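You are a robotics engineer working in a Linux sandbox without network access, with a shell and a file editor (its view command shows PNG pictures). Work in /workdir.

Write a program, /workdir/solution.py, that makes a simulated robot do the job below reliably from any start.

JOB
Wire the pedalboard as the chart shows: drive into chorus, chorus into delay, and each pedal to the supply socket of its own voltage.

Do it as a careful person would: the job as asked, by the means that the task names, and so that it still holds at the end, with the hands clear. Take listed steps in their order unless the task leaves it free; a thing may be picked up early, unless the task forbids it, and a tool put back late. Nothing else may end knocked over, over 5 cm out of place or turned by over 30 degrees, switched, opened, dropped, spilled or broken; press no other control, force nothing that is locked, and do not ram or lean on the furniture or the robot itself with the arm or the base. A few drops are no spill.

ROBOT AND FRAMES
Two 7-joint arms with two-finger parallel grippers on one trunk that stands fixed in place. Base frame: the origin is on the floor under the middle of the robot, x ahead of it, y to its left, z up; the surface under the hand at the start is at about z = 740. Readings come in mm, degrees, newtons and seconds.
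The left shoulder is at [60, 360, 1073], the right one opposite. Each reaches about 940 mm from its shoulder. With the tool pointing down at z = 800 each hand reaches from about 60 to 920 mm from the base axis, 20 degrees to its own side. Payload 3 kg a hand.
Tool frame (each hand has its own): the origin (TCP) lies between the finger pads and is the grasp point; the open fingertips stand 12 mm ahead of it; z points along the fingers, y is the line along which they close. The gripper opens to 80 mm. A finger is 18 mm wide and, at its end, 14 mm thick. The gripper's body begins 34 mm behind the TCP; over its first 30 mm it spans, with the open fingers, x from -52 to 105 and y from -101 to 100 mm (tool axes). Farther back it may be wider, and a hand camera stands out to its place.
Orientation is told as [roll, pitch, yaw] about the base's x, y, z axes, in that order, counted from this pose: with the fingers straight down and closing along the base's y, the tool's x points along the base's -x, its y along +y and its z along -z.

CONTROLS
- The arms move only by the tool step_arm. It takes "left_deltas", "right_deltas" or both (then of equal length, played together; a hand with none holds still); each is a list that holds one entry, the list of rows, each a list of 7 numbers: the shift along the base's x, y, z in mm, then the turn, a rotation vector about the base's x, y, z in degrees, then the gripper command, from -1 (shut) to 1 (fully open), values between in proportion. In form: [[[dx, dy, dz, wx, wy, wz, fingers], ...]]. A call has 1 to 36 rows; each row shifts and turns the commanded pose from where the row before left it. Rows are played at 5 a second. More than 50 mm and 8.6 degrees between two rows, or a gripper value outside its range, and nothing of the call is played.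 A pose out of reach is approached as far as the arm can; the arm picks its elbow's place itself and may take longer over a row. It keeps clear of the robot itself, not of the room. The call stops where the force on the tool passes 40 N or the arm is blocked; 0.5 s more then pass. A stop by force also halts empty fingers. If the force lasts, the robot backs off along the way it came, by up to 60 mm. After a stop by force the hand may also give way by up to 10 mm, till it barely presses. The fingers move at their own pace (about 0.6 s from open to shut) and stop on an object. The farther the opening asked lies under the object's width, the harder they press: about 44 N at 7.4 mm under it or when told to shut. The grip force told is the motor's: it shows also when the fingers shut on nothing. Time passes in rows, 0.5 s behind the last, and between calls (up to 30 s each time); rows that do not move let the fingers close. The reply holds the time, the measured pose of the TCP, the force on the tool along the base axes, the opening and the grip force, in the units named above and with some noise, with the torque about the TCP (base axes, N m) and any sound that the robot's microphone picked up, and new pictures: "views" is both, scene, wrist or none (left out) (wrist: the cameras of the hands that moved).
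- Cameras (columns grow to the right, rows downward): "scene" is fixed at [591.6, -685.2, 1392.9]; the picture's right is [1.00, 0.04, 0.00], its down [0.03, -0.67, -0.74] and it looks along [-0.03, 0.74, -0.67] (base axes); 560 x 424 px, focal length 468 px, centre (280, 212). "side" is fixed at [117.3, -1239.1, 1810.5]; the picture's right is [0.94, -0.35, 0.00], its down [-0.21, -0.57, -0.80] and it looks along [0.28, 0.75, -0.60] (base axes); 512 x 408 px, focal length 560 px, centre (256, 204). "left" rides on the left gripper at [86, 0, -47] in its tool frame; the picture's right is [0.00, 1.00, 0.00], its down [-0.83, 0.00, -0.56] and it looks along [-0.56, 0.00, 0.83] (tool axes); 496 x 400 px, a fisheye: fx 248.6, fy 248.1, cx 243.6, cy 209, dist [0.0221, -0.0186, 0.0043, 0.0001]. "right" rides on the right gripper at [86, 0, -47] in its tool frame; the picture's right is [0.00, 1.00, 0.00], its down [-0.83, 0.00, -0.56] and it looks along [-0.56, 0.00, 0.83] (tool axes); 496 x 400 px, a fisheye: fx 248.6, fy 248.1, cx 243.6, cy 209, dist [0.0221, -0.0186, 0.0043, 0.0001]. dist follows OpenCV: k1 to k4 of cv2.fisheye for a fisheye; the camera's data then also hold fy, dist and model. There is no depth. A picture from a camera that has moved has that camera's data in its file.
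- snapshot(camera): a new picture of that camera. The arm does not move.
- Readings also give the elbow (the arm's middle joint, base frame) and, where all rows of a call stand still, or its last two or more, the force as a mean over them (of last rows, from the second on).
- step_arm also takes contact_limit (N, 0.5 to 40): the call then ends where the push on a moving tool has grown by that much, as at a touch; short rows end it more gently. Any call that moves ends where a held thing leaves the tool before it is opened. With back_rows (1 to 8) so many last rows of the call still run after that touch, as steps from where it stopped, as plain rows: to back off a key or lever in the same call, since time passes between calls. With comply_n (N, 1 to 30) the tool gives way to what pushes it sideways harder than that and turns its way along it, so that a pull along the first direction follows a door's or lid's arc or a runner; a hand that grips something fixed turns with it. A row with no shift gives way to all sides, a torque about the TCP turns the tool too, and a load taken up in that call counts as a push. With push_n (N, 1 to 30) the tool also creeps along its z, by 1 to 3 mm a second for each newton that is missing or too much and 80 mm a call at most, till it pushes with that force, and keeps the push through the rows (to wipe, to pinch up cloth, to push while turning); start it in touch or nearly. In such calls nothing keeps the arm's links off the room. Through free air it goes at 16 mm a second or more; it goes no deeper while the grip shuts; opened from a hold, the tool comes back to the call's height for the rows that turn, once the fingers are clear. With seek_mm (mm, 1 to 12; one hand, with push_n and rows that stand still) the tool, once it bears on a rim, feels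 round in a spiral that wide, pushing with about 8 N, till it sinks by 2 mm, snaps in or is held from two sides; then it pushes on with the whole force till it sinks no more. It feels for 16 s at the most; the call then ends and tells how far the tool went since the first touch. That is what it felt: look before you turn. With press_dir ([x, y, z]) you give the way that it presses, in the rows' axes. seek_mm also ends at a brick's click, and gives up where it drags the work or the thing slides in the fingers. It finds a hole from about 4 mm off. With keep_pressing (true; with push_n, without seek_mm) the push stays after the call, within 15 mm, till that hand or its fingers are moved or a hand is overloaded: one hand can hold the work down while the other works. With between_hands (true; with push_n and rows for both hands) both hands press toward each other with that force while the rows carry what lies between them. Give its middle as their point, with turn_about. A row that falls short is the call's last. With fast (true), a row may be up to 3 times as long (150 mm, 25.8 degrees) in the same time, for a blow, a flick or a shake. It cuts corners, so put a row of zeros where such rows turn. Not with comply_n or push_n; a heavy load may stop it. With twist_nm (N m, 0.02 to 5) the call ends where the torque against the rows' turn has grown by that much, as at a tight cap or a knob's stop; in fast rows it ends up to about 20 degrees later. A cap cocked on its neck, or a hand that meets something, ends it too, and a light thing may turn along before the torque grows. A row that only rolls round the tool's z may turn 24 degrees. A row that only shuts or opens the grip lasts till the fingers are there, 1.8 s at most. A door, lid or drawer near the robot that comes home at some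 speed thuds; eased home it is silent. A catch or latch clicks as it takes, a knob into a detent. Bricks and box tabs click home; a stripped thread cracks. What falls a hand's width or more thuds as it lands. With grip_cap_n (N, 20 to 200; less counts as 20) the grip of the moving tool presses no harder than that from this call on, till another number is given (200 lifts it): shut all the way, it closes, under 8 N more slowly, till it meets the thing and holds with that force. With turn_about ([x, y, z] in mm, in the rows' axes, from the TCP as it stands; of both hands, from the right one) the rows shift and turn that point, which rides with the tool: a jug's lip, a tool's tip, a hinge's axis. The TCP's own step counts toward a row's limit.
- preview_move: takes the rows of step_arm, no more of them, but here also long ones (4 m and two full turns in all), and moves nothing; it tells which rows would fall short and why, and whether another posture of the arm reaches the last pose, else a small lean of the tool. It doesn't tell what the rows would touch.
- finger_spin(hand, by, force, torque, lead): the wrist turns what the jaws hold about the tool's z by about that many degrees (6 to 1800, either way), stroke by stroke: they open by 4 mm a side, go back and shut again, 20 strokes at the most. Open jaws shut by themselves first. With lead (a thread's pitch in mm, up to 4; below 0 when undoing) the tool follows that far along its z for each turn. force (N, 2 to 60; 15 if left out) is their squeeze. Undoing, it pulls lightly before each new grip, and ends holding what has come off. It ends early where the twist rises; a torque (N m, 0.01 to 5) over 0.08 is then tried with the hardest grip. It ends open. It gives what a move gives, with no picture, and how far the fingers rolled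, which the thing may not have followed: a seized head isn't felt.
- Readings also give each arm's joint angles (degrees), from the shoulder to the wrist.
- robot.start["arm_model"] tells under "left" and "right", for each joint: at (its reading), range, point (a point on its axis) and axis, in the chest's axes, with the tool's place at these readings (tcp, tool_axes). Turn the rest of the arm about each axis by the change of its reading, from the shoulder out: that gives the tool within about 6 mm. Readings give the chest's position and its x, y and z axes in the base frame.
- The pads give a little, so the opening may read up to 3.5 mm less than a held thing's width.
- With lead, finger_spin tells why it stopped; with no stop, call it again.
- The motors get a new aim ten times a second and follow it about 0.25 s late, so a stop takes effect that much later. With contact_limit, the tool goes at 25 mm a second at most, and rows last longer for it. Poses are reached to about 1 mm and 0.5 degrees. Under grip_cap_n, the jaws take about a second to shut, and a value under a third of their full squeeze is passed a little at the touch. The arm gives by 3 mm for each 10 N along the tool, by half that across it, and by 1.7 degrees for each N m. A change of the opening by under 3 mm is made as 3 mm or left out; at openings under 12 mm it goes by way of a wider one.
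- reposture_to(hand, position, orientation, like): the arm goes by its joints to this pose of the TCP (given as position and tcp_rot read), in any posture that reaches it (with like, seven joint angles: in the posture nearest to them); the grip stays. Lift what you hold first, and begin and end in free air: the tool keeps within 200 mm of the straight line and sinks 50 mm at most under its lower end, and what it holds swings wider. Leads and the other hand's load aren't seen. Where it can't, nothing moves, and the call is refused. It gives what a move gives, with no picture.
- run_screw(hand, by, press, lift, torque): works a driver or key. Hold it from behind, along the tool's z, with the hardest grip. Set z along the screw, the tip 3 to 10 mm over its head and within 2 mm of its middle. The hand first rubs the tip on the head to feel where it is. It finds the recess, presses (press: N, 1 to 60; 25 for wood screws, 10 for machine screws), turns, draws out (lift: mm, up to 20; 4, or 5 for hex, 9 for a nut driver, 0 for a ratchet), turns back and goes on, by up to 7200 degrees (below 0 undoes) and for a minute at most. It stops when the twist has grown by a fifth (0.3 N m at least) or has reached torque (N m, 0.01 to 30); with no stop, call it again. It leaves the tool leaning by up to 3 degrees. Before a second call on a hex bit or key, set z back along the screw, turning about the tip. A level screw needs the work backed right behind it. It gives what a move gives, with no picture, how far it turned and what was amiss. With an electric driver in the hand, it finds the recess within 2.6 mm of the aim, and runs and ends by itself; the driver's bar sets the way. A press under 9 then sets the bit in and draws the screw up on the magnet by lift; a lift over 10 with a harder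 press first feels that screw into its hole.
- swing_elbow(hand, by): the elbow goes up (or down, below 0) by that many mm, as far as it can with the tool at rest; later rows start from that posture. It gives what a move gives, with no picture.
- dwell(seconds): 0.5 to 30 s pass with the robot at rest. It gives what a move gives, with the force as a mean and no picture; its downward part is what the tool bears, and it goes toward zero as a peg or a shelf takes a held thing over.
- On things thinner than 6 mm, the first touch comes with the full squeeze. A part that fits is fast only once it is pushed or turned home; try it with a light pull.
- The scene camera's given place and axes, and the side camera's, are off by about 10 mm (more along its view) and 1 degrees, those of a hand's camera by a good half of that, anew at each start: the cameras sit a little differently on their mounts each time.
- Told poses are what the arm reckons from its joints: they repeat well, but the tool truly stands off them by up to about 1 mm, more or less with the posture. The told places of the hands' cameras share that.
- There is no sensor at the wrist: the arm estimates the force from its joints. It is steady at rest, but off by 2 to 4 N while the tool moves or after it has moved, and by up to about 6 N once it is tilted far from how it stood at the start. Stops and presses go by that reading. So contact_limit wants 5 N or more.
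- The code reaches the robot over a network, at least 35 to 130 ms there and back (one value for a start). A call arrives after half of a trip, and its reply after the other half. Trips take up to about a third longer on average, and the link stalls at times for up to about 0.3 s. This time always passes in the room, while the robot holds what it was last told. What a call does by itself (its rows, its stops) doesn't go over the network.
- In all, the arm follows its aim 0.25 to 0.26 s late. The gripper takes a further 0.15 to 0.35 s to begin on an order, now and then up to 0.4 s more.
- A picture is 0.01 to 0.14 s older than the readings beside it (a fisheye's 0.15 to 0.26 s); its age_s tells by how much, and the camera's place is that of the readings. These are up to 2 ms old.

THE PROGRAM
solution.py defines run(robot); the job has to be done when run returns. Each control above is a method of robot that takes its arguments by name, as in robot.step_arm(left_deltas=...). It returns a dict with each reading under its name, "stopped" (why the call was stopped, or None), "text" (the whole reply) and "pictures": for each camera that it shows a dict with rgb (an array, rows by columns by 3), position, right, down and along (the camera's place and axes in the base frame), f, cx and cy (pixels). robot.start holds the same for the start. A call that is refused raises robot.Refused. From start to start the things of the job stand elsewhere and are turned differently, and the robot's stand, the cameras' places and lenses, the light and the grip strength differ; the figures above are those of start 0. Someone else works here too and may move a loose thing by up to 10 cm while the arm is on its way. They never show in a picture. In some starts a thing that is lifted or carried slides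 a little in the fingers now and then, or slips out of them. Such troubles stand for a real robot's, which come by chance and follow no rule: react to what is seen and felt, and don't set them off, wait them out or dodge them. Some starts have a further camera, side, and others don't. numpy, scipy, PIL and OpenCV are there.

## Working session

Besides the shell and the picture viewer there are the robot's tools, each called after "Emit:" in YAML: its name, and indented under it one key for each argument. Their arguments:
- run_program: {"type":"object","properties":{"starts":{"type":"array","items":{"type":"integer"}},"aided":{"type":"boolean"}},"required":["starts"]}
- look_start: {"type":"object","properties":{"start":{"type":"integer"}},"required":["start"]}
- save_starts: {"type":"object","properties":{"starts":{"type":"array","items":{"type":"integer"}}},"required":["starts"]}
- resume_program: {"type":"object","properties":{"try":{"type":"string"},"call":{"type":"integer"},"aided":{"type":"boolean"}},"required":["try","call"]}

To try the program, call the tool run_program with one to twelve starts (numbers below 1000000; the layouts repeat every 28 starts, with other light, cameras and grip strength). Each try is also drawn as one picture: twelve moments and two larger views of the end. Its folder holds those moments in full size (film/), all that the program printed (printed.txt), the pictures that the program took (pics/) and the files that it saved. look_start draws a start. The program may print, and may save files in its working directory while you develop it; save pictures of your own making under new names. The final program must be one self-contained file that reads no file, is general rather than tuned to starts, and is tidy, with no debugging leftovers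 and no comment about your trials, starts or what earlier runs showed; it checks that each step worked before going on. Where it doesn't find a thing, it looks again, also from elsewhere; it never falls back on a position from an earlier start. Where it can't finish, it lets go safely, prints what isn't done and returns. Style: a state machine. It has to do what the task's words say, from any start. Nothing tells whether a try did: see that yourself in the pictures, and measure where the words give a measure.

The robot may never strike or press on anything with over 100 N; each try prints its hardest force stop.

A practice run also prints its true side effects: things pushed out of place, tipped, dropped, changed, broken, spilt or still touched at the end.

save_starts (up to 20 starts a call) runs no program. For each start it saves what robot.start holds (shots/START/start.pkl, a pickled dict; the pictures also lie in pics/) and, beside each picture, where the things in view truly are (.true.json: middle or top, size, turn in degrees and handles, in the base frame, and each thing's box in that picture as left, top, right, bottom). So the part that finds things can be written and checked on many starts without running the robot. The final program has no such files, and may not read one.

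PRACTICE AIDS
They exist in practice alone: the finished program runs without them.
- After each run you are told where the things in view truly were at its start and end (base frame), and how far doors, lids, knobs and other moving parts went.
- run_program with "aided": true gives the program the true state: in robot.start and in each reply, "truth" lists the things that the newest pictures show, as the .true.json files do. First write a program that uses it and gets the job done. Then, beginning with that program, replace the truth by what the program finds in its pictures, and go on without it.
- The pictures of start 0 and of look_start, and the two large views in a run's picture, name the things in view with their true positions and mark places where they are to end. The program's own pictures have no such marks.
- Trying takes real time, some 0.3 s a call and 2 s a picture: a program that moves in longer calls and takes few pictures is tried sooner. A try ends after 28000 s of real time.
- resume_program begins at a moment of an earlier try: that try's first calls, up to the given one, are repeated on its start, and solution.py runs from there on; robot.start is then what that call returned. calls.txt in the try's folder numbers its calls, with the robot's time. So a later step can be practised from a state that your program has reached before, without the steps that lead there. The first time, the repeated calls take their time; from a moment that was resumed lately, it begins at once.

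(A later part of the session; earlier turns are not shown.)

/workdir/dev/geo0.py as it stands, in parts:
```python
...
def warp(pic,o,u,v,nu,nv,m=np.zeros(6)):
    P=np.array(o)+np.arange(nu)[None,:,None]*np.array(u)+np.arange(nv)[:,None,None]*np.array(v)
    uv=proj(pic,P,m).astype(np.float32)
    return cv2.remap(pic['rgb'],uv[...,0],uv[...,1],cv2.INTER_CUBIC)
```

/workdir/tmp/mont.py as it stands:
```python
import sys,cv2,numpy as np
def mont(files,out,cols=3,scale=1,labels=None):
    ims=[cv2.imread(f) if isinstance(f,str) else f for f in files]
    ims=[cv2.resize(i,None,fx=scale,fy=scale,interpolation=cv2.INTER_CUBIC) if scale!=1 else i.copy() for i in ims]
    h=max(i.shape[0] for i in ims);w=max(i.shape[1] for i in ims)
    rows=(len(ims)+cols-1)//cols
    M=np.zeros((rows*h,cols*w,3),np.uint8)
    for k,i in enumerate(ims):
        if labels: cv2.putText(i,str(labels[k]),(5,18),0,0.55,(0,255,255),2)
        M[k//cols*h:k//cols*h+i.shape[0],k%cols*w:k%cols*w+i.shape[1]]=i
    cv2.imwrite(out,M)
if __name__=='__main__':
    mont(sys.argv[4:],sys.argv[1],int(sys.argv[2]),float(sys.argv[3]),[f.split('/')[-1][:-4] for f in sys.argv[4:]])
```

Emit:
resume_program:
  try: "005_start0"
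  call: 40
  aided: true

```text
start 0: the program ran to its end; ended at 88 s after 33 calls; force stops 0; side effects: pb power1 b is still touched; picture: runs/007_start0/film.png
truly, at the start (base frame, mm): patch lead middle [677.0, 201.0, 743.0]; patch plug middle [685.0, 327.0, 747.0], turned 177.0 degrees; patch plug middle [671.0, 75.0, 747.0], turned -3.0 degrees; patch lead middle [616.0, -186.0, 743.0]; patch plug middle [638.0, -62.0, 747.0], turned 170.0 degrees; patch plug middle [595.0, -310.0, 747.0], turned -10.0 degrees; power lead middle [492.0, -85.0, 742.0]; power plug middle [452.0, 157.0, 745.0], turned -171.0 degrees; power plug middle [532.0, -328.0, 745.0], turned -171.0 degrees; power lead middle [594.0, 129.0, 742.0]; power plug middle [621.0, 373.0, 745.0], turned 174.0 degrees; power plug middle [568.0, -116.0, 745.0], turned 174.0 degrees; power lead middle [650.0, 29.0, 742.0]; power plug middle [651.0, 275.0, 745.0], turned 180.0 degrees; power plug middle [649.0, -217.0, 745.0], turned 180.0 degrees; thumb wheel middle [516.0, -456.0, 758.0], turned -90.0 degrees
truly, at the end (base frame, mm): patch lead middle [677.0, 201.0, 743.0]; patch plug middle [685.0, 327.0, 747.0], turned 177.0 degrees; patch plug middle [671.0, 75.0, 747.0], turned -3.0 degrees; patch lead middle [616.0, -186.0, 743.0]; patch plug middle [638.0, -62.0, 747.0], turned 170.0 degrees; patch plug middle [595.0, -310.0, 747.0], turned -10.0 degrees; power lead middle [492.0, -85.0, 742.0]; power plug middle [452.0, 157.0, 745.0], turned -171.0 degrees; power plug middle [532.0, -328.0, 745.0], turned -171.0 degrees; power lead middle [572.0, 15.0, 750.0]; power plug middle [601.0, 254.0, 746.0], turned -9.0 degrees; power plug middle [649.0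, -170.0, 777.0], turned -61.0 degrees; power lead middle [650.0, 29.0, 742.0]; power plug middle [651.0, 275.0, 745.0], turned 180.0 degrees; power plug middle [649.0, -217.0, 745.0], turned 180.0 degrees; bridge middle [670.0, -460.0, 746.0], turned -90.0 degrees
] F [0.4, 0.0, -1.2] w 9.4 43.5 stop None
back1 right t 66.1 want [ 666.2 -169.5  783.9] got [667.1, -169.5, 783.9] [-0.2, 0.8, 0.3] F [3.8, 0.4, -2.1] w 9.4 44.4 stop None
back2 right t 67.3 want [ 665.1 -169.5  783.9] got [666.0, -169.6, 784.0] [-0.2, 0.8, 0.3] F [5.5, 0.5, -2.8] w 9.4 44.1 stop None
None
back2 right t 68.5 want [ 664.  -169.6  784. ] got [664.7, -169.4, 784.0] [-0.1, 0.8, 0.3] F [6.7, 0.6, -3.4] w 9.4 43.7 stop None
None
back2 right t 69.8 want [ 662.7 -169.4  784. ] got [661.0, -169.6, 784.1] [-0.2, 0.9, 0.3] F [2.3, 0.0, -1.4] w 9.4 44.4 stop None
None
out right t 71.4 want [ 650.  -169.6  784.1] got [649.2, -169.6, 783.7] [-0.2, 0.9, 0.3] F [0.9, -0.6, -0.1] w 9.4 44.0 stop None
    ['heard: pop'] ['stopped', 'text', 'heard', 'truth', 'pictures']
    [([649.0, -170.0, 776.0], -72.0, 89)]
aim 5 3 right t 72.7 want [ 654.  -164.4  786.6] got [654.0, -164.4, 786.8] [-0.1, 0.1, 0.2] F [2.0, -0.9, 0.0] w 9.4 43.8 stop None
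seek right t 79.7 want [ 654.  -164.4  786.8] got [667.2, -169.3, 784.4] [-0.2, 1.2, 0.2] F [-0.6, 0.8, -0.5] w 9.4 44.0 stop stopped in row 4 (right hand): it sank and bears again, or is held from two sides; the commanded pose is now the measured one
    ['the right tool went since the first touch: [9.5, -5.7, -2.3]', 'heard: snap', 'stopped in row 4 (right hand): it sank and bears again, or is held from two sides; the commanded pose is now the measured one'] ['stopped', 'text', 'the right tool went since the first touch', 'heard', 'stopped in row 4 (right hand)', 'truth', 'pictures']
    [([667.0, -170.0, 777.0], -61.0, 88)]
rest right t 81.1 want [ 667.2 -169.3  784.4] got [667.2, -169.3, 784.4] [-0.3, 1.2, 0.2] F [0.2, 0.7, -0.8] w 9.4 44.6 stop None
back1 right t 82.3 want [ 666.2 -169.3  784.4] got [667.2, -169.3, 784.3] [-0.2, 1.1, 0.2] F [3.6, 1.0, -1.8] w 9.4 43.9 stop None
back2 right t 83.6 want [ 665.2 -169.3  784.3] got [665.8, -169.5, 784.1] [-0.2, 1.0, 0.2] F [6.7, 1.6, -2.3] w 9.4 43.5 stop None
None
back2 right t 84.8 want [ 663.8 -169.5  784.1] got [664.8, -169.6, 784.6] [-0.2, 1.0, 0.2] F [6.8, 1.6, -2.1] w 9.4 44.0 stop None
None
back2 right t 86.0 want [ 662.8 -169.6  784.6] got [660.8, -169.7, 784.4] [-0.3, 1.2, 0.2] F [2.9, 0.0, -0.7] w 9.4 44.4 stop None
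None
out right t 87.7 want [ 650.  -169.7  784.4] got [649.2, -169.8, 784.3] [-0.3, 1.2, 0.2] F [3.2, -0.2, -0.1] w 9.4 44.7 stop None
    ['heard: pop'] ['stopped', 'text', 'heard', 'truth', 'pictures']
    [([649.0, -170.0, 777.0], -61.0, 88)]
```

```bash
cd /workdir; cut -c1-420 runs/007*/printed.txt | grep -v '^None' | sed "s/right t/t/; s/stop None//; s/\['stopped', 'text', /[/"
```

```text
 left t 28.8 want [560. 200. 900.] got [562.7, 195.9, 900.4] [0.3, -0.5, -91.2] F [2.3, 0.5, 1.5] w 79.9 0.1 
aim 3 0 t 30.1 want [ 654.  -166.4  783.6] got [653.8, -166.7, 783.6] [0.0, -0.3, -0.1] F [1.9, -0.8, 1.1] w 9.4 44.7 
seek t 35.1 want [ 653.8 -166.7  783.6] got [667.1, -169.4, 783.8] [-0.3, 1.3, 0.0] F [-1.0, -0.5, 0.0] w 9.4 44.5 stop stopped in row 4 (right hand): it sank and bears again, or is held from two sides; the commanded pose is now the measured one
    ['the tool went since the first touch: [9.6, -3.3, 0.2]', 'heard: snap', 'stopped in row 4 (right hand): it sank and bears again, or is held from two sides; the commanded pose is now the measured one'] ['the right tool went since the first touch', 'heard', 'stopped in row 4 (right hand)', 'truth', 'pictures']
    [([667.0, -170.0, 776.0], -73.0, 89)]
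rest t 36.5 want [ 667.1 -169.4  783.8] got [667.1, -169.4, 783.8] [-0.3, 1.3, 0.0] F [-0.2, -0.8, -0.4] w 9.4 43.9 
back1 t 37.8 want [ 666.1 -169.4  783.8] got [667.0, -169.4, 783.8] [-0.3, 1.2, 0.0] F [3.2, -0.1, -1.4] w 9.4 44.0 
back2 t 39.0 want [ 665.  -169.4  783.8] got [666.9, -169.4, 783.8] [-0.3, 1.2, 0.0] F [6.0, 0.4, -2.2] w 9.4 43.9 
back2 t 40.2 want [ 664.9 -169.4  783.8] got [664.6, -169.5, 783.7] [-0.2, 1.2, 0.0] F [6.7, 0.4, -1.3] w 9.4 43.7 
back2 t 41.5 want [ 662.6 -169.5  783.7] got [660.6, -169.3, 783.9] [-0.3, 1.3, 0.0] F [2.0, -0.3, 0.6] w 9.4 43.4 
out t 43.1 want [ 650.  -169.3  783.9] got [649.5, -168.9, 783.9] [-0.3, 1.4, 0.0] F [1.3, -1.0, 0.8] w 9.4 44.3 
    ['heard: pop'] ['heard', 'truth', 'pictures']
    [([649.0, -169.0, 776.0], -73.0, 89)]
aim 0 3 t 44.4 want [ 654.  -169.4  786.6] got [654.5, -169.8, 786.3] [0.2, 0.1, 0.0] F [1.4, -1.0, 1.0] w 9.4 44.1 
seek t 48.2 want [ 654.5 -169.8  786.3] got [667.1, -169.5, 784.2] [-0.5, 1.2, -0.4] F [0.6, 0.6, -0.3] w 9.4 44.0 stop stopped in row 4 (right hand): it sank and bears again, or is held from two sides; the commanded pose is now the measured one
    ['the tool went since the first touch: [8.7, 0.0, -0.8]', 'heard: snap', 'stopped in row 4 (right hand): it sank and bears again, or is held from two sides; the commanded pose is now the measured one'] ['the right tool went since the first touch', 'heard', 'stopped in row 4 (right hand)', 'truth', 'pictures']
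    [([667.0, -170.0, 777.0], -61.0, 88)]
rest t 49.6 want [ 667.1 -169.5  784.2] got [667.1, -169.5, 784.2] [-0.5, 1.2, -0.4] F [1.2, 0.7, 0.0] w 9.4 44.2 
back1 t 50.9 want [ 666.1 -169.5  784.2] got [667.0, -169.5, 784.2] [-0.5, 1.1, -0.4] F [4.5, 1.2, -1.0] w 9.4 43.8 
back2 t 52.1 want [ 665.  -169.5  784.2] got [666.0, -169.2, 784.3] [-0.5, 1.0, -0.3] F [8.0, 1.5, -1.4] w 9.4 44.7 
back2 t 53.3 want [ 664.  -169.2  784.3] got [664.5, -169.3, 784.2] [-0.5, 1.0, -0.3] F [8.1, 1.1, -1.1] w 9.4 44.0 
back2 t 54.6 want [ 662.5 -169.3  784.2] got [660.9, -169.1, 784.4] [-0.5, 1.2, -0.3] F [3.0, 0.4, 1.2] w 9.4 43.6 
out t 56.2 want [ 650.  -169.1  784.4] got [649.7, -169.4, 783.8] [-0.5, 1.2, -0.4] F [1.7, 0.1, 1.4] w 9.4 43.8 
    ['heard: pop'] ['heard', 'truth', 'pictures']
    [([649.0, -170.0, 776.0], -60.0, 88)]
aim -2.5 -2.5 t 57.4 want [ 654.  -171.9  781.1] got [654.0, -172.2, 781.4] [0.0, 0.2, 0.2] F [1.0, -0.1, 0.4] w 9.4 44.5 
seek t 63.4 want [ 654.  -172.2  781.4] got [667.2, -169.5, 783.9] [-0.2, 0.9, 0.3] F [0.3, 0.2, -1.5] w 9.4 43.7 stop stopped in row 4 (right hand): it sank and bears again, or is held from two sides; the commanded pose is now the measured one
    ['the tool went since the first touch: [9.4, 1.8, 2.5]', 'heard: snap', 'stopped in row 4 (right hand): it sank and bears again, or is held from two sides; the commanded pose is now the measured one'] ['the right tool went since the first touch', 'heard', 'stopped in row 4 (right hand)', 'truth', 'pictures']
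    [([667.0, -170.0, 776.0], -73.0, 89)]
rest t 64.8 want [ 667.2 -169.5  783.9] got [667.2, -169.5, 783.9] [-0.2, 0.9, 0.3] F [0.4, 0.0, -1.2] w 9.4 43.5 
back1 t 66.1 want [ 666.2 -169.5  783.9] got [667.1, -169.5, 783.9] [-0.2, 0.8, 0.3] F [3.8, 0.4, -2.1] w 9.4 44.4 
back2 t 67.3 want [ 665.1 -169.5  783.9] got [666.0, -169.6, 784.0] [-0.2, 0.8, 0.3] F [5.5, 0.5, -2.8] w 9.4 44.1 
back2 t 68.5 want [ 664.  -169.6  784. ] got [664.7, -169.4, 784.0] [-0.1, 0.8, 0.3] F [6.7, 0.6, -3.4] w 9.4 43.7 
back2 t 69.8 want [ 662.7 -169.4  784. ] got [661.0, -169.6, 784.1] [-0.2, 0.9, 0.3] F [2.3, 0.0, -1.4] w 9.4 44.4 
out t 71.4 want [ 650.  -169.6  784.1] got [649.2, -169.6, 783.7] [-0.2, 0.9, 0.3] F [0.9, -0.6, -0.1] w 9.4 44.0 
    ['heard: pop'] ['heard', 'truth', 'pictures']
    [([649.0, -170.0, 776.0], -72.0, 89)]
aim 5 3 t 72.7 want [ 654.  -164.4  786.6] got [654.0, -164.4, 786.8] [-0.1, 0.1, 0.2] F [2.0, -0.9, 0.0] w 9.4 43.8 
seek t 79.7 want [ 654.  -164.4  786.8] got [667.2, -169.3, 784.4] [-0.2, 1.2, 0.2] F [-0.6, 0.8, -0.5] w 9.4 44.0 stop stopped in row 4 (right hand): it sank and bears again, or is held from two sides; the commanded pose is now the measured one
    ['the tool went since the first touch: [9.5, -5.7, -2.3]', 'heard: snap', 'stopped in row 4 (right hand): it sank and bears again, or is held from two sides; the commanded pose is now the measured one'] ['the right tool went since the first touch', 'heard', 'stopped in row 4 (right hand)', 'truth', 'pictures']
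    [([667.0, -170.0, 777.0], -61.0, 88)]
rest t 81.1 want [ 667.2 -169.3  784.4] got [667.2, -169.3, 784.4] [-0.3, 1.2, 0.2] F [0.2, 0.7, -0.8] w 9.4 44.6 
back1 t 82.3 want [ 666.2 -169.3  784.4] got [667.2, -169.3, 784.3] [-0.2, 1.1, 0.2] F [3.6, 1.0, -1.8] w 9.4 43.9 
back2 t 83.6 want [ 665.2 -169.3  784.3] got [665.8, -169.5, 784.1] [-0.2, 1.0, 0.2] F [6.7, 1.6, -2.3] w 9.4 43.5 
back2 t 84.8 want [ 663.8 -169.5  784.1] got [664.8, -169.6, 784.6] [-0.2, 1.0, 0.2] F [6.8, 1.6, -2.1] w 9.4 44.0 
back2 t 86.0 want [ 662.8 -169.6  784.6] got [660.8, -169.7, 784.4] [-0.3, 1.2, 0.2] F [2.9, 0.0, -0.7] w 9.4 44.4 
out t 87.7 want [ 650.  -169.7  784.4] got [649.2, -169.8, 784.3] [-0.3, 1.2, 0.2] F [3.2, -0.2, -0.1] w 9.4 44.7 
    ['heard: pop'] ['heard', 'truth', 'pictures']
    [([649.0, -170.0, 777.0], -61.0, 88)]
```

```bash
cd /workdir
cat > tmp/t4.py <<'E'
import sys; sys.path.insert(0,'dev')
from geo0 import *
ims=[]
for i in range(28):
    d=pickle.load(open(f'shots/{i}/start.pkl','rb'))
    out=[]
    for c in ('left','right'):
        pic=d['pictures'][c]
        im=warp(pic,[550,450,803],[0,-2,0],[2,0,0],450,220)
        hsv=cv2.cvtColor(im,cv2.COLOR_RGB2HSV)
        H,S,Vv=hsv[...,0],hsv[...,1],hsv[...,2]
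        ms={'o':(H>=7)&(H<=20)&(S>170)&(Vv>60),'b':(H>=90)&(H<=125)&(S>70)&(Vv>40),'g':(H>=40)&(H<=72)&(S>110)&(Vv>40)}
        for k,mk in ms.items():
            mk=cv2.morphologyEx(mk.astype(np.uint8),cv2.MORPH_CLOSE,np.ones((5,5)))
            n,lab,st,ce=cv2.connectedComponentsWithStats(mk)
            if n>1:
                j=1+st[1:,4].argmax(); out.append(f"{c[0]}{k}({550+2*st[j,1]},{450-2*ce[j,0]:.0f},{st[j,4]})")
        if i in(3,14,21,25): ims.append(im[...,::-1])
    print(i,*out)
mont(ims,'tmp/a.png',4)
E
python3 tmp/t4.py
```

```text
0 lo(648,197,2691) lb(650,90,2275) lg(650,-25,2450) ro(644,183,3136) rb(644,70,3007) rg(644,-42,2956)
1 lo(696,248,3092) lb(696,135,2922) lg(694,23,1976) ro(704,248,3341) rb(706,128,3101) rg(706,11,3483)
2 lo(690,95,2862) lb(692,-16,2752) lg(694,-130,1607) ro(690,78,3142) rb(690,-35,3292) rg(692,-148,2876)
3 lo(642,306,2984) lb(642,194,2831) lg(642,80,2007) ro(666,272,3209) rb(664,158,3175) rg(662,43,2882)
4 lo(752,193,3158) lb(750,71,2826) lg(750,-49,2424) ro(736,180,3104) rb(738,70,2570) rg(738,-57,2131)
5 lo(738,156,3152) lb(736,46,2864) lg(736,-71,1577) ro(738,122,3508) rb(740,9,2806) rg(740,-108,2762)
6 lo(640,185,2950) lb(640,75,2616) lg(640,-46,2115) ro(644,173,3155) rb(644,62,2909) rg(646,-50,2701)
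7 lo(646,197,3081) lb(648,82,2640) lg(648,-30,2812) ro(664,183,2937) rb(666,65,3127) rg(662,-50,2948)
8 lo(692,203,3128) lb(692,90,2275) lg(690,-25,2751) ro(698,162,3055) rb(698,54,2678) rg(696,-52,2776)
9 lo(736,251,2731) lb(734,139,2762) lg(732,37,1965) ro(756,245,3315) rb(754,126,3048) rg(752,5,3168)
10 lo(642,202,2903) lb(640,88,2796) lg(640,-27,2350) ro(646,188,3349) rb(648,71,3118) rg(648,-41,2993)
11 lo(660,200,2698) lb(660,83,2353) lg(660,-31,2146) ro(650,199,3527) rb(652,79,2556) rg(652,-40,2971)
12 lo(642,153,2673) lb(652,41,2335) lg(650,-70,2527) ro(654,148,3610) rb(660,25,3312) rg(658,-93,3571)
13 lo(702,253,3054) lb(704,137,2851) lg(704,22,2543) ro(704,243,3452) rb(708,121,2778) rg(708,7,3186)
14 lo(726,249,2815) lb(728,140,2434) lg(730,21,1502) ro(730,230,3650) rb(730,116,1450) rg(732,-1,2927)
15 lo(738,256,3145) lb(738,150,1945) lg(736,28,2450) ro(754,212,3020) rb(754,99,2728) rg(754,-12,2970)
16 lo(660,202,2887) lb(660,85,2915) lg(662,-30,2428) ro(658,148,1666) rb(656,49,2533) rg(656,-61,2914)
17 lo(706,240,2769) lb(706,125,2692) lg(706,9,2271) ro(700,219,2901) rb(698,109,2743) rg(698,-4,2702)
18 lo(694,297,3314) lb(694,179,3074) lg(694,60,3140) ro(702,287,2356) rb(702,175,2886) rg(702,60,3329)
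19 lo(698,257,2707) lb(698,147,2409) lg(698,38,2335) ro(700,237,3083) rb(700,123,2731) rg(700,6,2966)
20 lo(670,112,2634) lb(672,-5,1940) lg(674,-119,2008) ro(642,81,2962) rb(642,-32,2356) rg(644,-143,2958)
21 lo(674,147,2513) lb(674,31,2488) lg(674,-85,2300) ro(652,134,3338) rb(652,17,3084) rg(652,-95,3099)
22 lo(642,203,2999) lb(642,87,2825) lg(640,-28,2628) ro(656,182,3136) rb(666,64,2833) rg(664,-50,3018)
23 lo(640,197,2580) lb(638,93,2064) lg(638,-19,2162) ro(646,191,3263) rb(646,75,3506) rg(646,-43,3423)
24 lo(672,201,2692) lb(672,85,2629) lg(672,-30,2115) ro(658,180,2907) rb(658,65,3047) rg(656,-49,2979)
25 lo(668,299,2878) lb(666,189,2449) lg(764,109,290) ro(716,267,2526) rb(716,158,2631) rg(714,44,2647)
26 lo(666,196,2882) lb(668,77,2437) lg(670,-42,2315) ro(652,188,2816) rb(654,74,2499) rg(656,-42,2821)
27 lo(694,248,3413) lb(694,128,3008) lg(694,9,2851) ro(708,234,3268) rb(708,117,2942) rg(708,3,3074)
```

View /workdir/tmp/a.png

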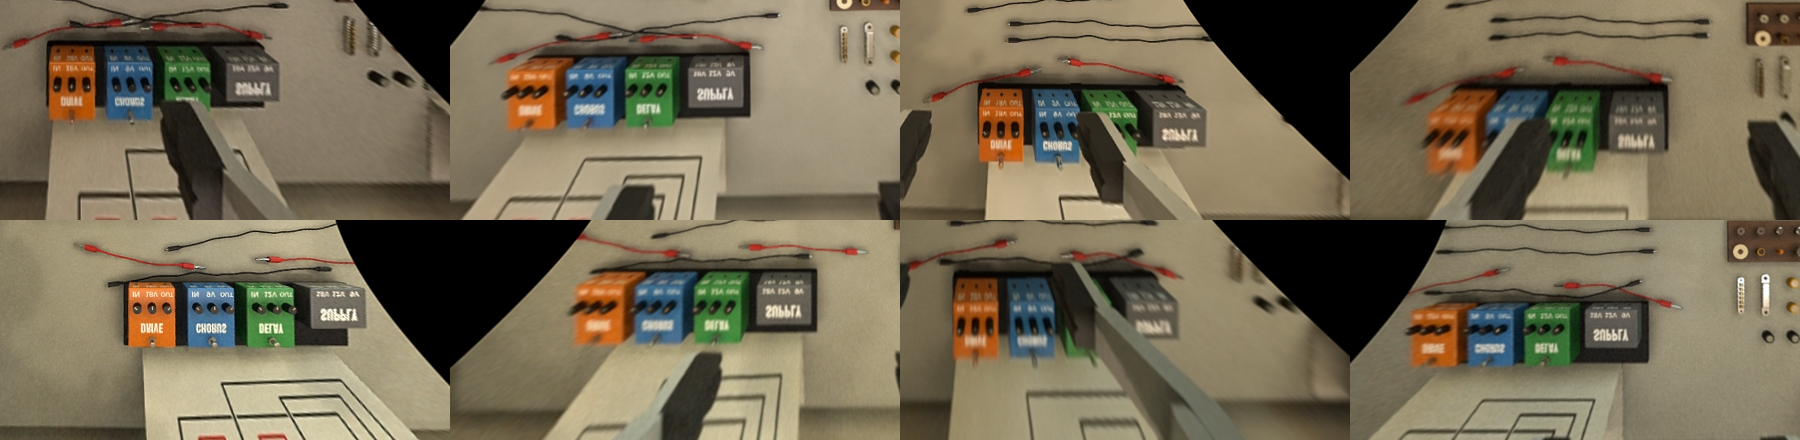

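```bash
cd /workdir; mkdir -p src; cat > src/a_base.py <<'E'
"""Wires the pedalboard: two patch leads between the pedals, one power lead per pedal to the supply.

Units are mm, degrees and newtons; positions are in the robot's base frame.
"""
import itertools
import math
from dataclasses import dataclass, field

import cv2
import numpy as np
from scipy import ndimage, sparse
from scipy.optimize import least_squares
from scipy.sparse.csgraph import dijkstra
from scipy.spatial.transform import Rotation

HANDS = ("left", "right")
SIDE = {"left": 1.0, "right": -1.0}
UP = np.array([0.0, 0.0, 1.0])
TABLE_Z = 740.0
FINGERTIP = 12.0                       # the fingertips stand this far ahead of the TCP
CAMERA_IN_TOOL = np.array([86.0, 0.0, -47.0])


def unit(degrees):
    """The level unit vector with this heading."""
    return np.array([math.cos(math.radians(degrees)), math.sin(math.radians(degrees)), 0.0])


def wrap(degrees):
    return (degrees + 180.0) % 360.0 - 180.0


def tool_axes(roll=0.0, pitch=0.0, yaw=0.0):
    """The tool's axes, as columns, for an orientation as the robot tells it."""
    return Rotation.from_euler("xyz", [roll, pitch, yaw], degrees=True).as_matrix() @ np.diag([-1.0, 1.0, -1.0])


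# ---------------------------------------------------------------- cameras

class View:
    """A picture from a hand camera. `mount` corrects the camera's told place: a shift and a turn in its own axes."""

    def __init__(self, hand, picture, mount):
        self.hand = hand
        self.picture = picture
        self.rgb = np.ascontiguousarray(picture["rgb"])
        u, _, vt = np.linalg.svd(np.stack([picture["right"], picture["down"], picture["along"]], axis=1))
        self.told_axes = u @ vt
        self.told_position = np.array(picture["position"], float)
        self.focal = np.array([picture["f"], picture.get("fy", picture["f"])])
        self.centre = np.array([picture["cx"], picture["cy"]])
        self.dist = np.array(picture.get("dist", np.zeros(4)), float)
        self.set_mount(mount)

    def set_mount(self, mount):
        self.position = self.told_position + self.told_axes @ mount[:3]
        self.axes = self.told_axes @ Rotation.from_rotvec(mount[3:], degrees=True).as_matrix()

    def _stretch(self, angle):
        k, a2 = self.dist, angle * angle
        return 1 + a2 * (k[0] + a2 * (k[1] + a2 * (k[2] + a2 * k[3])))

    def project(self, points):
        local = (np.asarray(points, float) - self.position) @ self.axes
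        radius = np.hypot(local[..., 0], local[..., 1]) + 1e-9
        angle = np.arctan2(radius, local[..., 2])
        return local[..., :2] * (angle * self._stretch(angle) / radius)[..., None] * self.focal + self.centre

    def rays(self, pixels):
        flat = (np.asarray(pixels, float) - self.centre) / self.focal
        radius = np.hypot(flat[..., 0], flat[..., 1]) + 1e-12
        angle = radius
        for _ in range(6):
            angle = radius / self._stretch(angle)
        local = np.concatenate([flat * (np.sin(angle) / radius)[..., None], np.cos(angle)[..., None]], axis=-1)
        return local @ self.axes.T

    def resample(self, points, image=None):
        """The picture, or an image of its size, as it falls on a grid of points."""
        pixels = self.project(points).astype(np.float32)
        return cv2.remap(self.rgb if image is None else image, pixels[..., 0], pixels[..., 1], cv2.INTER_LINEAR)


def plane_grid(origin, row_step, column_step, rows, columns):
    return (np.asarray(origin, float) + np.arange(rows)[:, None, None] * np.asarray(row_step, float)
            + np.arange(columns)[None, :, None] * np.asarray(column_step, float))


def peaks(score, radius, least):
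    """Rows and columns of the local maxima that reach `least`, the best first."""
    top = cv2.dilate(score, np.ones((2 * radius + 1, 2 * radius + 1), np.uint8))
    found = np.argwhere((score >= top) & (score >= least))
    return found[np.argsort(-score[found[:, 0], found[:, 1]])]

E
cat > src/b_board.py <<'E'

# ---------------------------------------------------------------- the board

PEDALS = ("drive", "chorus", "delay")
BOXES = PEDALS + ("supply",)
BOX_HUES = {"drive": (5, 21), "chorus": (88, 128), "delay": (38, 75)}    # as on the chart
BOX_SATURATION = {"drive": 160, "chorus": 60, "delay": 95}
SOCKET_PITCH = 31.0
SOCKET_HEIGHT = 36.5
BOX_HEIGHT = 63.0


def colour_mask(rgb, box):
    hsv = cv2.cvtColor(rgb, cv2.COLOR_RGB2HSV)
    low, high = BOX_HUES[box]
    return (hsv[..., 0] >= low) & (hsv[..., 0] <= high) & (hsv[..., 1] >= BOX_SATURATION[box]) & (hsv[..., 2] > 30)


def spot_pedals(views):
    """Rough place of each pedal's middle socket from its colour, or None if a pedal isn't seen."""
    step = 3.0
    grid = plane_grid([400, -600, TABLE_Z + SOCKET_HEIGHT], [step, 0, 0], [0, step, 0], 200, 400)
    places = {}
    for box in PEDALS:
        found = []
        for view in views:
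            mask = cv2.morphologyEx(colour_mask(view.resample(grid), box).astype(np.uint8), cv2.MORPH_CLOSE,
                                    np.ones((3, 3), np.uint8))
            count, labels, stats, _ = cv2.connectedComponentsWithStats(mask)
            for label in range(1, count):
                blob = grid[labels == label]
                front = blob[blob[:, 0] < blob[:, 0].min() + 25]
                if 4000 < len(blob) * step ** 2 < 30000 and 70 < np.ptp(front[:, 1]) < 135:
                    place = np.array([blob[:, 0].min() + 10, front[:, 1].mean(), TABLE_Z + SOCKET_HEIGHT])
                    found.append((np.linalg.norm(place - view.position), place))
        if not found:
            return None
        places[box] = min(found, key=lambda entry: entry[0])[1]
    gaps = [np.linalg.norm(places[a] - places[b]) for a, b in itertools.combinations(PEDALS, 2)]
    return places if 80 < min(gaps) and max(gaps) < 330 else None


def ring_kernel(inner, outer, step, sector=None):
    reach = int(7.5 / step)
    y, x = np.mgrid[-reach:reach + 1, -reach:reach + 1] * step
    radius = np.hypot(x, y)
    kernel = np.clip((radius - inner) / step + 0.5, 0, 1) * np.clip((outer - radius) / step + 0.5, 0, 1)
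    if sector is not None:
        kernel *= np.abs(wrap(np.degrees(np.arctan2(y, x)) - sector)) <= 25
    return (kernel / kernel.sum()).astype(np.float32)


def find_holes(view, middle, along):
    """Dark round holes near the upright plane through `middle` along `along`: (pixel, point, box, strength) each."""
    step = 0.5
    grid = plane_grid(middle - 330 * along - 32 * UP, step * UP, step * along, 128, 1320)
    rgb = view.resample(grid)
    value = rgb.max(axis=2).astype(np.float32)
    core = cv2.filter2D(value, -1, ring_kernel(-1, 2.4, step))
    rim = cv2.filter2D(value, -1, ring_kernel(3.2, 4.2, step))
    sectors = np.array([cv2.filter2D(value, -1, ring_kernel(3.3, 6.0, step, a)) for a in range(0, 360, 45)])
    darkest, brightest = sectors.min(axis=0), sectors.max(axis=0)
    strength = (darkest - core) / (darkest + 8) - 0.25 * (brightest - darkest) / (brightest + 8)
    edge = rim - core
    around = ring_kernel(5.0, 7.0, step)
    shares = {box: cv2.filter2D(colour_mask(rgb, box).astype(np.float32), -1, around) for box in PEDALS}
    chroma = cv2.filter2D(value - rgb.min(axis=2), -1, around) / (darkest + 8)
    holes = []
    for row, column in peaks(strength, 8, 0.08):
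        if not (8 < row < grid.shape[0] - 9 and 8 < column < grid.shape[1] - 9):
            continue
        box = max(PEDALS, key=lambda name: shares[name][row, column])
        if shares[box][row, column] < 0.6:
            box = "supply"
            if chroma[row, column] > 0.45:
                continue
        patch = edge[row - 3:row + 4, column - 3:column + 4]
        weight = np.maximum(patch - 0.8 * patch.max(), 0) + 1e-6
        point = (grid[row - 3:row + 4, column - 3:column + 4] * weight[..., None]).sum(axis=(0, 1)) / weight.sum()
        holes.append((view.project(point), point, box, float(strength[row, column])))
    return holes


def find_socket_rows(holes, along):
    """For each box the best row of three evenly spaced holes, ordered against `along`, that is from left to right."""
    rows = {}
    for box in BOXES:
        own = sorted((hole for hole in holes if hole[2] == box), key=lambda hole: -hole[1] @ along)[:30]
        best = 0.0
        for trio in itertools.combinations(own, 3):
            a, b, c = (hole[1] for hole in trio)
            strength = min(hole[3] for hole in trio) + 0.3 * sum(hole[3] for hole in trio)
            if (abs(np.linalg.norm(a - c) - 2 * SOCKET_PITCH) < 14 and np.linalg.norm(a + c - 2 * b) < 3.5
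                    and abs(a[2] - c[2]) < 7 and strength > best):
                best, rows[box] = strength, trio
    return rows


def locate_row(view, trio):
    """Where the middle hole of a level row is, judged by how wide the row looks."""
    a, b, c = view.rays([hole[0] for hole in trio])
    width = np.linalg.norm(a / a[2] - c / c[2])
    return view.position - b / b[2] * 2 * SOCKET_PITCH / width


class Board:
    """The row of boxes. Its frame: `inward` points into the sockets, `along` to the left along the faces."""

    def __init__(self, origin, yaw, offsets):
        self.origin, self.yaw, self.offsets = np.array(origin, float), float(yaw), dict(offsets)
        self.inward, self.along = unit(yaw), unit(yaw + 90)

    def socket(self, box, index):
        """The mouth of a socket; index 0 is the box's left one."""
        return self.origin + self.along * (self.offsets[box] + (1 - index) * SOCKET_PITCH)

    def place(self, out, left, z):
        """The point `out` in front of the faces and `left` of the origin."""
        point = self.origin - out * self.inward + left * self.along
        return np.array([point[0], point[1], z])

    def coordinates(self, points):
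        offset = np.asarray(points, float)[..., :2] - self.origin[:2]
        return -offset @ self.inward[:2], offset @ self.along[:2]

    def span(self):
        """From where to where along the board the boxes stand."""
        ends = [self.offsets[box] + side * (54.0 if box == "supply" else 47.0) for box in BOXES for side in (-1, 1)]
        return min(ends), max(ends)


def adjust(sightings, board, mounts):
    """Fits the board and both camera mounts to sightings (view, box, index, pixel).

    Returns the board, the mounts and each sighting's error in pixels.
    """
    by_view = {}
    for number, (view, *_) in enumerate(sightings):
        by_view.setdefault(id(view), (view, []))[1].append(number)
    pixels = np.array([sighting[3] for sighting in sightings])
    which = np.array([BOXES.index(sighting[1]) for sighting in sightings])
    within = np.array([(1 - sighting[2]) * SOCKET_PITCH for sighting in sightings])
    first_offsets = np.array([board.offsets[box] for box in BOXES])

    def unpack(x):
        origin = board.origin + x[12] * board.inward + x[13] * UP
        return Board(origin, x[14], zip(BOXES, x[15:])), {"left": x[:6], "right": x[6:12]}

    def errors(x):
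        trial, trial_mounts = unpack(x)
        points = trial.origin + (x[15:][which] + within)[:, None] * trial.along
        found = np.empty_like(pixels)
        for view, numbers in by_view.values():
            view.set_mount(trial_mounts[view.hand])
            found[numbers] = view.project(points[numbers])
        return found - pixels

    def residuals(x):
        return np.concatenate([errors(x).ravel(), x[:12] / np.tile([12, 12, 20, 1.5, 1.5, 1.5], 2),
                               (x[15:] - first_offsets) / 500])

    x = np.concatenate([mounts["left"], mounts["right"], [0, 0, board.yaw], first_offsets])
    x = least_squares(residuals, x, loss="soft_l1", f_scale=3.0, max_nfev=25).x
    x = least_squares(residuals, x, loss="cauchy", f_scale=1.0, max_nfev=25).x
    return *unpack(x), np.linalg.norm(errors(x), axis=1)

E
cat > tmp/t5.py <<'E'
import pickle,sys
exec(open('src/a_base.py').read()+open('src/b_board.py').read())
for i in range(28):
    d=pickle.load(open(f'shots/{i}/start.pkl','rb'))
    p=spot_pedals([View(h,d['pictures'][h],np.zeros(6)) for h in HANDS])
    print(i,p and [np.round(p[b][:2]).astype(int).tolist() for b in PEDALS],end='; ')
L=pickle.load(open('runs/004_start0/log.pkl','rb'))
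print()
for t,r in L:
    if 'right' in r.get('pictures',{}):
        v=View('right',r['pictures']['right'],np.zeros(6))
        H=find_holes(v,np.array([680,0,776.5]),unit(90)); R=find_socket_rows(H,unit(90))
        print(t,len(H),{b:(np.round(locate_row(v,tr)).astype(int).tolist(),round(min(h[3] for h in tr),2)) for b,tr in R.items()})
E
python3 tmp/t5.py
```

```text
0 [[680, 195], [680, 79], [674, -35]]; 1 [[731, 251], [734, 133], [734, 26]]; 2 [[725, 96], [728, -20], [725, -140]]; 3 [[674, 307], [677, 188], [689, 53]]; 4 [[779, 189], [776, 62], [776, -38]]; 5 [[773, 155], [776, 22], [779, -92]]; 6 [[671, 184], [671, 65], [680, -38]]; 7 [[677, 197], [680, 78], [686, -35]]; 8 [[725, 199], [725, 81], [725, -47]]; 9 [[770, 251], [770, 137], [782, 19]]; 10 [[674, 202], [674, 83], [677, -33]]; 11 [[680, 193], [680, 70], [689, -25]]; 12 [[647, 171], [674, 36], [689, -79]]; 13 [[731, 252], [734, 132], [731, 21]]; 14 [[764, 248], [767, 134], [767, 21]]; 15 [[773, 254], [776, 136], [785, 1]]; 16 [[686, 200], [689, 77], [677, -41]]; 17 [[731, 239], [731, 118], [731, -1]]; 18 [[728, 296], [728, 177], [728, 78]]; 19 [[725, 254], [725, 139], [725, 20]]; 20 [[689, 102], [692, -20], [677, -136]]; 21 [[692, 145], [692, 23], [683, -84]]; 22 [[650, 207], [671, 83], [683, -35]]; 23 [[668, 196], [668, 82], [674, -32]]; 24 [[692, 199], [692, 76], [677, -36]]; 25 [[710, 299], [710, 185], [734, 63]]; 26 [[683, 191], [689, 63], [677, -28]]; 27 [[725, 245], [734, 129], [734, 15]]; 
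top 6 {'chorus': ([676, 83, 784], 0.26), 'delay': ([675, -35, 786], 0.32)}
a200 8 {'drive': ([675, 202, 783], 0.64), 'chorus': ([675, 83, 784], 0.46)}
a110 11 {'drive': ([674, 203, 783], 0.64), 'chorus': ([674, 84, 784], 0.52), 'delay': ([673, -32, 786], 0.44)}
a20 14 {'drive': ([675, 204, 781], 0.47), 'chorus': ([674, 84, 783], 0.64), 'delay': ([673, -34, 784], 0.52), 'supply': ([670, -162, 788], 0.17)}
a-90 12 {'chorus': ([673, 88, 781], 0.43), 'delay': ([672, -32, 784], 0.53), 'supply': ([673, -166, 785], 0.39)}
b-90 8 {}
b20 8 {}
b110 7 {}
b200 6 {'drive': ([675, 203, 784], 0.55)}
c1 9 {'drive': ([677, 201, 782], 0.36), 'chorus': ([675, 80, 784], 0.65)}
c2 9 {'drive': ([677, 206, 784], 0.77), 'chorus': ([679, 87, 782], 0.46)}
c3 12 {'chorus': ([677, 83, 783], 0.17), 'delay': ([677, -35, 784], 0.31), 'supply': ([677, -168, 786], 0.09)}
plug1 3 {}
plug2 8 {'delay': ([674, -34, 783], 0.37), 'supply': ([674, -167, 783], 0.35)}
plug3 2 {}
closed 11 {'drive': ([680, 211, 776], 0.19), 'chorus': ([679, 90, 777], 0.3), 'delay': ([675, -33, 780], 0.4)}
```

```bash
cd /workdir; cat > src/d_rig.py <<'E'

# ---------------------------------------------------------------- the arms

class Trouble(Exception):
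    """A step went wrong in a way that the job has to react to."""


def pose(position, yaw=0.0, pitch=0.0, roll=0.0):
    """A tool pose as six numbers. The yaw isn't wrapped, so it also tells which way round the wrist stands."""
    return np.array([*position, roll, pitch, yaw], float)


def camera_pose(position, yaw=0.0, pitch=0.0, roll=0.0):
    """The tool pose that puts the hand's camera at this position."""
    return pose(np.asarray(position, float) - tool_axes(roll, pitch, yaw) @ CAMERA_IN_TOOL, yaw, pitch, roll)


class Rig:
    """Moves the two arms through poses and takes their pictures."""

    def __init__(self, robot):
        self.robot = robot
        self.reading = robot.start
        self.mounts = {hand: np.zeros(6) for hand in HANDS}
        self.yaw = {hand: self.reading[hand + "_tcp_rot"][2] for hand in HANDS}
        self.opening = {hand: 80.0 for hand in HANDS}
        self.sounds = []

    def pose(self, hand):
        roll, pitch, yaw = self.reading[hand + "_tcp_rot"]
        return pose(self.reading[hand + "_position"], self.yaw[hand] + wrap(yaw - self.yaw[hand]), pitch, roll)

    def width(self, hand):
        return self.reading[hand + "_width"]

    def force(self, hand):
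        return np.array(self.reading.get(hand + "_mean force", self.reading[hand + "_contact_force"]), float)

    def _trace(self, hand, waypoints, stride):
        """Poses one row apart along straight lines through the waypoints."""
        poses = [self.pose(hand)]
        for target in waypoints:
            change = target - poses[-1]
            count = math.ceil(max(np.linalg.norm(change[:3]) / stride, np.linalg.norm(change[3:]) / 8.0, 1e-6))
            poses += list(np.linspace(poses[-1], target, count + 1)[1:])
        return poses

    def _rows(self, hand, poses):
        rows = []
        for before, after in zip(poses, poses[1:]):
            turn = Rotation.from_matrix(tool_axes(*after[3:]) @ tool_axes(*before[3:]).T).as_rotvec(degrees=True)
            rows.append([float(x) for x in (*(after[:3] - before[:3]), *turn, self.opening[hand] / 40.0 - 1.0)])
        return rows

    def move(self, paths, stride=45.0, rest=2, **options):
        """Takes each named hand through its waypoints, then rests some rows. Returns why it stopped early, or None."""
        traces = {hand: self._trace(hand, waypoints, stride) for hand, waypoints in paths.items()}
        length = max(len(trace) for trace in traces.values()) + rest
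        traces = {hand: trace + trace[-1:] * (length - len(trace)) for hand, trace in traces.items()}
        for first in range(0, length - 1, 36):
            pieces = {hand: trace[first:first + 37] for hand, trace in traces.items()}
            deltas = {hand + "_deltas": [self._rows(hand, piece)] for hand, piece in pieces.items()}
            self.reading = self.robot.step_arm(**deltas, views="none", **options)
            self.sounds.append(str(self.reading.get("heard", "")))
            for hand, piece in pieces.items():
                gaps = [np.linalg.norm(step[:3] - self.reading[hand + "_position"])
                        + abs(wrap(step[5] - self.reading[hand + "_tcp_rot"][2])) for step in piece]
                self.yaw[hand] = piece[int(np.argmin(gaps))][5]
            LOG.move(self, paths, options)  #DEV
            if self.reading["stopped"]:
                return self.reading["stopped"]
        return None

    def reaches(self, hand, waypoints):
        """Whether the arm can follow these waypoints from where it stands."""
        poses = [self.pose(hand)]
        for target in waypoints:
            count = math.ceil(abs(target[5] - poses[-1][5]) / 120.0 + 1e-6)
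            poses += list(np.linspace(poses[-1], target, count + 1)[1:])
        try:
            reply = self.robot.preview_move(**{hand + "_deltas": [self._rows(hand, poses)]})
        except self.robot.Refused:
            return False
        return "fall short" not in reply["text"]

    def look(self, hand):
        view = View(hand, self.robot.snapshot(camera=hand)["pictures"][hand], self.mounts[hand])
        LOG.look(self, view)  #DEV
        return view

    def look_from(self, poses):
        """Takes the hands to these poses, lets them settle and returns their pictures."""
        if self.move({hand: [target] for hand, target in poses.items()}, rest=4):
            raise Trouble("the arm was stopped on its way to a viewpoint")
        return [self.look(hand) for hand in poses]

E
cat > src/e_survey.py <<'E'

# ---------------------------------------------------------------- finding the board

# Camera stands for the calibration, about a socket: (distance in front, height above, yaw, pitch, roll).
CALIBRATION_STANDS = ((140, 135, 0, 0, 0), (135, 135, 42, 0, 0), (135, 135, -42, 0, 0), (105, 165, 0, 25, 0),
                      (135, 140, 0, 5, 22), (135, 140, 0, 5, -22), (165, 110, 0, -15, 0), (125, 92, 0, 0, 0))


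def search_pedals(rig):
    """Rough places of the pedals, from the first pictures or else from other viewpoints."""
    views = [View(hand, rig.robot.start["pictures"][hand], rig.mounts[hand]) for hand in HANDS]
    for x, y in ((560, 200), (480, 330), (640, 200)):
        places = spot_pedals(views)
        if places:
            return places
        views = rig.look_from({hand: pose([x, SIDE[hand] * y, 1060]) for hand in HANDS})
    return spot_pedals(views)


def first_board(rig, pedals):
    """A first estimate of the board from the rows of sockets, and the views that gave it."""
    ends = sorted(pedals.values(), key=lambda place: place[1])
    middle = np.mean(ends, axis=0)
    along = unit(90)
    views, places = [], {box: [] for box in BOXES}
    for shift, back in ((-55, 190), (55, 190), (-150, 160), (0, 150)):
        views += rig.look_from({hand: camera_pose(middle + [-back, shift + SIDE[hand] * 165, back])
                                for hand in HANDS})
        for view in views[-2:]:
            for box, trio in find_socket_rows(find_holes(view, middle, along), along).items():
                place = locate_row(view, trio)
                if abs(place[2] - middle[2]) < 30 and abs(place[0] - middle[0]) < 70:
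                    places[box].append((np.linalg.norm(place - view.position), place))
        if all(places.values()):
            nearest = {box: min(places[box], key=lambda entry: entry[0])[1] for box in BOXES}
            origin = np.mean(list(nearest.values()), axis=0)
            origin[2] = middle[2]
            line = np.array(list(nearest.values()))
            yaw = -math.degrees(math.atan(np.polyfit(line[:, 1], line[:, 0], 1)[0]))
            return Board(origin, yaw, {box: (nearest[box] - origin) @ unit(yaw + 90) for box in BOXES}), views
    return None, views


def calibration_views(rig, board):
    """Pictures of the outer boxes from many sides, and a close one of the inner boxes."""
    order = sorted(BOXES, key=board.offsets.get)
    outer, inner = {"left": order[3], "right": order[0]}, {"left": order[2], "right": order[1]}
    views = []
    for out, height, yaw, pitch, roll in CALIBRATION_STANDS:
        stand = -out * unit(board.yaw + yaw) + height * UP - 1.5 * roll * board.along
        views += rig.look_from({hand: camera_pose(board.socket(outer[hand], 1) - SIDE[hand] * 15 * board.along + stand,
                                                  board.yaw + yaw, pitch, roll) for hand in HANDS})
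    for hand in HANDS:
        aims = {other: board.socket(outer[other], 1) + SIDE[other] * 50 * board.along for other in HANDS}
        aims[hand] = board.socket(inner[hand], 1) + SIDE[hand] * 25 * board.along
        rig.move({other: [camera_pose(aims[other] - 140 * board.inward + 110 * UP, board.yaw)] for other in HANDS},
                 rest=4)
        views.append(rig.look(hand))
    return views


def calibrate(views, board, mounts):
    """The board and the camera mounts that explain these views, with the errors of the sightings."""
    sightings = []
    for view in views:
        rows = find_socket_rows(find_holes(view, board.origin, board.along), board.along)
        for box, trio in rows.items():
            if np.linalg.norm(locate_row(view, trio) - board.socket(box, 1)) < 45:
                sightings += [(view, box, index, hole[0]) for index, hole in enumerate(trio)]
    if len(sightings) < 36:
        raise Trouble("too few sockets were seen")
    board, mounts, _ = adjust(sightings, board, mounts)
    sightings = []
    for view in views:
        view.set_mount(mounts[view.hand])
        holes = find_holes(view, board.origin, board.along)
        for box, index in itertools.product(BOXES, range(3)):
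            socket = board.socket(box, index)
            if np.linalg.norm(socket - view.position) < 260:
                sightings += [(view, box, index, hole[0]) for hole in holes
                              if hole[2] == box and np.linalg.norm(hole[1] - socket) < 3.0]
    if any(sum(view.hand == hand for view, *_ in sightings) < 18 for hand in HANDS):
        raise Trouble("the sightings of the sockets don't agree")
    return adjust(sightings, board, mounts)

E
cat > src/z_dev.py <<'E'

import pickle, time
class _Log:
    def __init__(s): s.items=[]; s.tag=''; s.f=None; s.t0=time.time()
    def _w(s,item):
        if s.f is None: s.f=open('log.pkl','wb')
        pickle.dump(item,s.f); s.f.flush()
    def move(s,rig,paths,options):
        r=rig.reading
        s._w(dict(kind='move',tag=s.tag,paths=paths,options=options,reading={k:v for k,v in r.items() if k not in('pictures',)}))
    def look(s,rig,view):
        s._w(dict(kind='look',tag=s.tag,hand=view.hand,picture=view.picture,mount=rig.mounts[view.hand].copy(),pose=rig.pose(view.hand),width=rig.width(view.hand),time=rig.reading['time_s'],truth=getattr(s,'truth',None)))
    def note(s,name,**kw): s._w(dict(kind='note',name=name,tag=s.tag,**kw))
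    def wrap(s,robot):
        class P:
            def __getattr__(_,n):
                f=getattr(robot,n)
                if n!='snapshot': return f
                def g(**k):
                    r=f(**k); s.truth=r.get('truth'); return r
                return g
        return P()
LOG=_Log()
E
cat > dev/e4.py <<'E'
def run(robot):
    rig=Rig(LOG.wrap(robot))
    LOG.tag='search'; pedals=search_pedals(rig)
    LOG.tag='first'; board,views=first_board(rig,pedals)
    LOG.note('first',board=vars(board))
    LOG.tag='calib'; views+=calibration_views(rig,board)
    t=time.process_time()
    board,rig.mounts,err=calibrate(views,board,rig.mounts)
    LOG.note('board',board=vars(board),mounts=rig.mounts,err=err)
    LOG.tag='table'
    c=board.coordinates(board.place(0,np.mean(board.span()),0))[1]
    for sh in (-115,115):
        rig.look_from({h:camera_pose(board.place(165,c+sh+SIDE[h]*230,1030),board.yaw,25) for h in HANDS})
    print(np.round(board.origin,1),round(board.yaw,2),np.round([board.socket(b,1)[1] for b in BOXES],1),len(err),np.round(np.median(err),2),np.round(np.percentile(err,90),2),'cpu %.1f real %.0f'%(time.process_time()-t,time.time()-LOG.t0))
E
cat src/a_base.py src/b_board.py src/d_rig.py src/e_survey.py src/z_dev.py dev/e4.py > solution.py
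```

```text
(no output)
```

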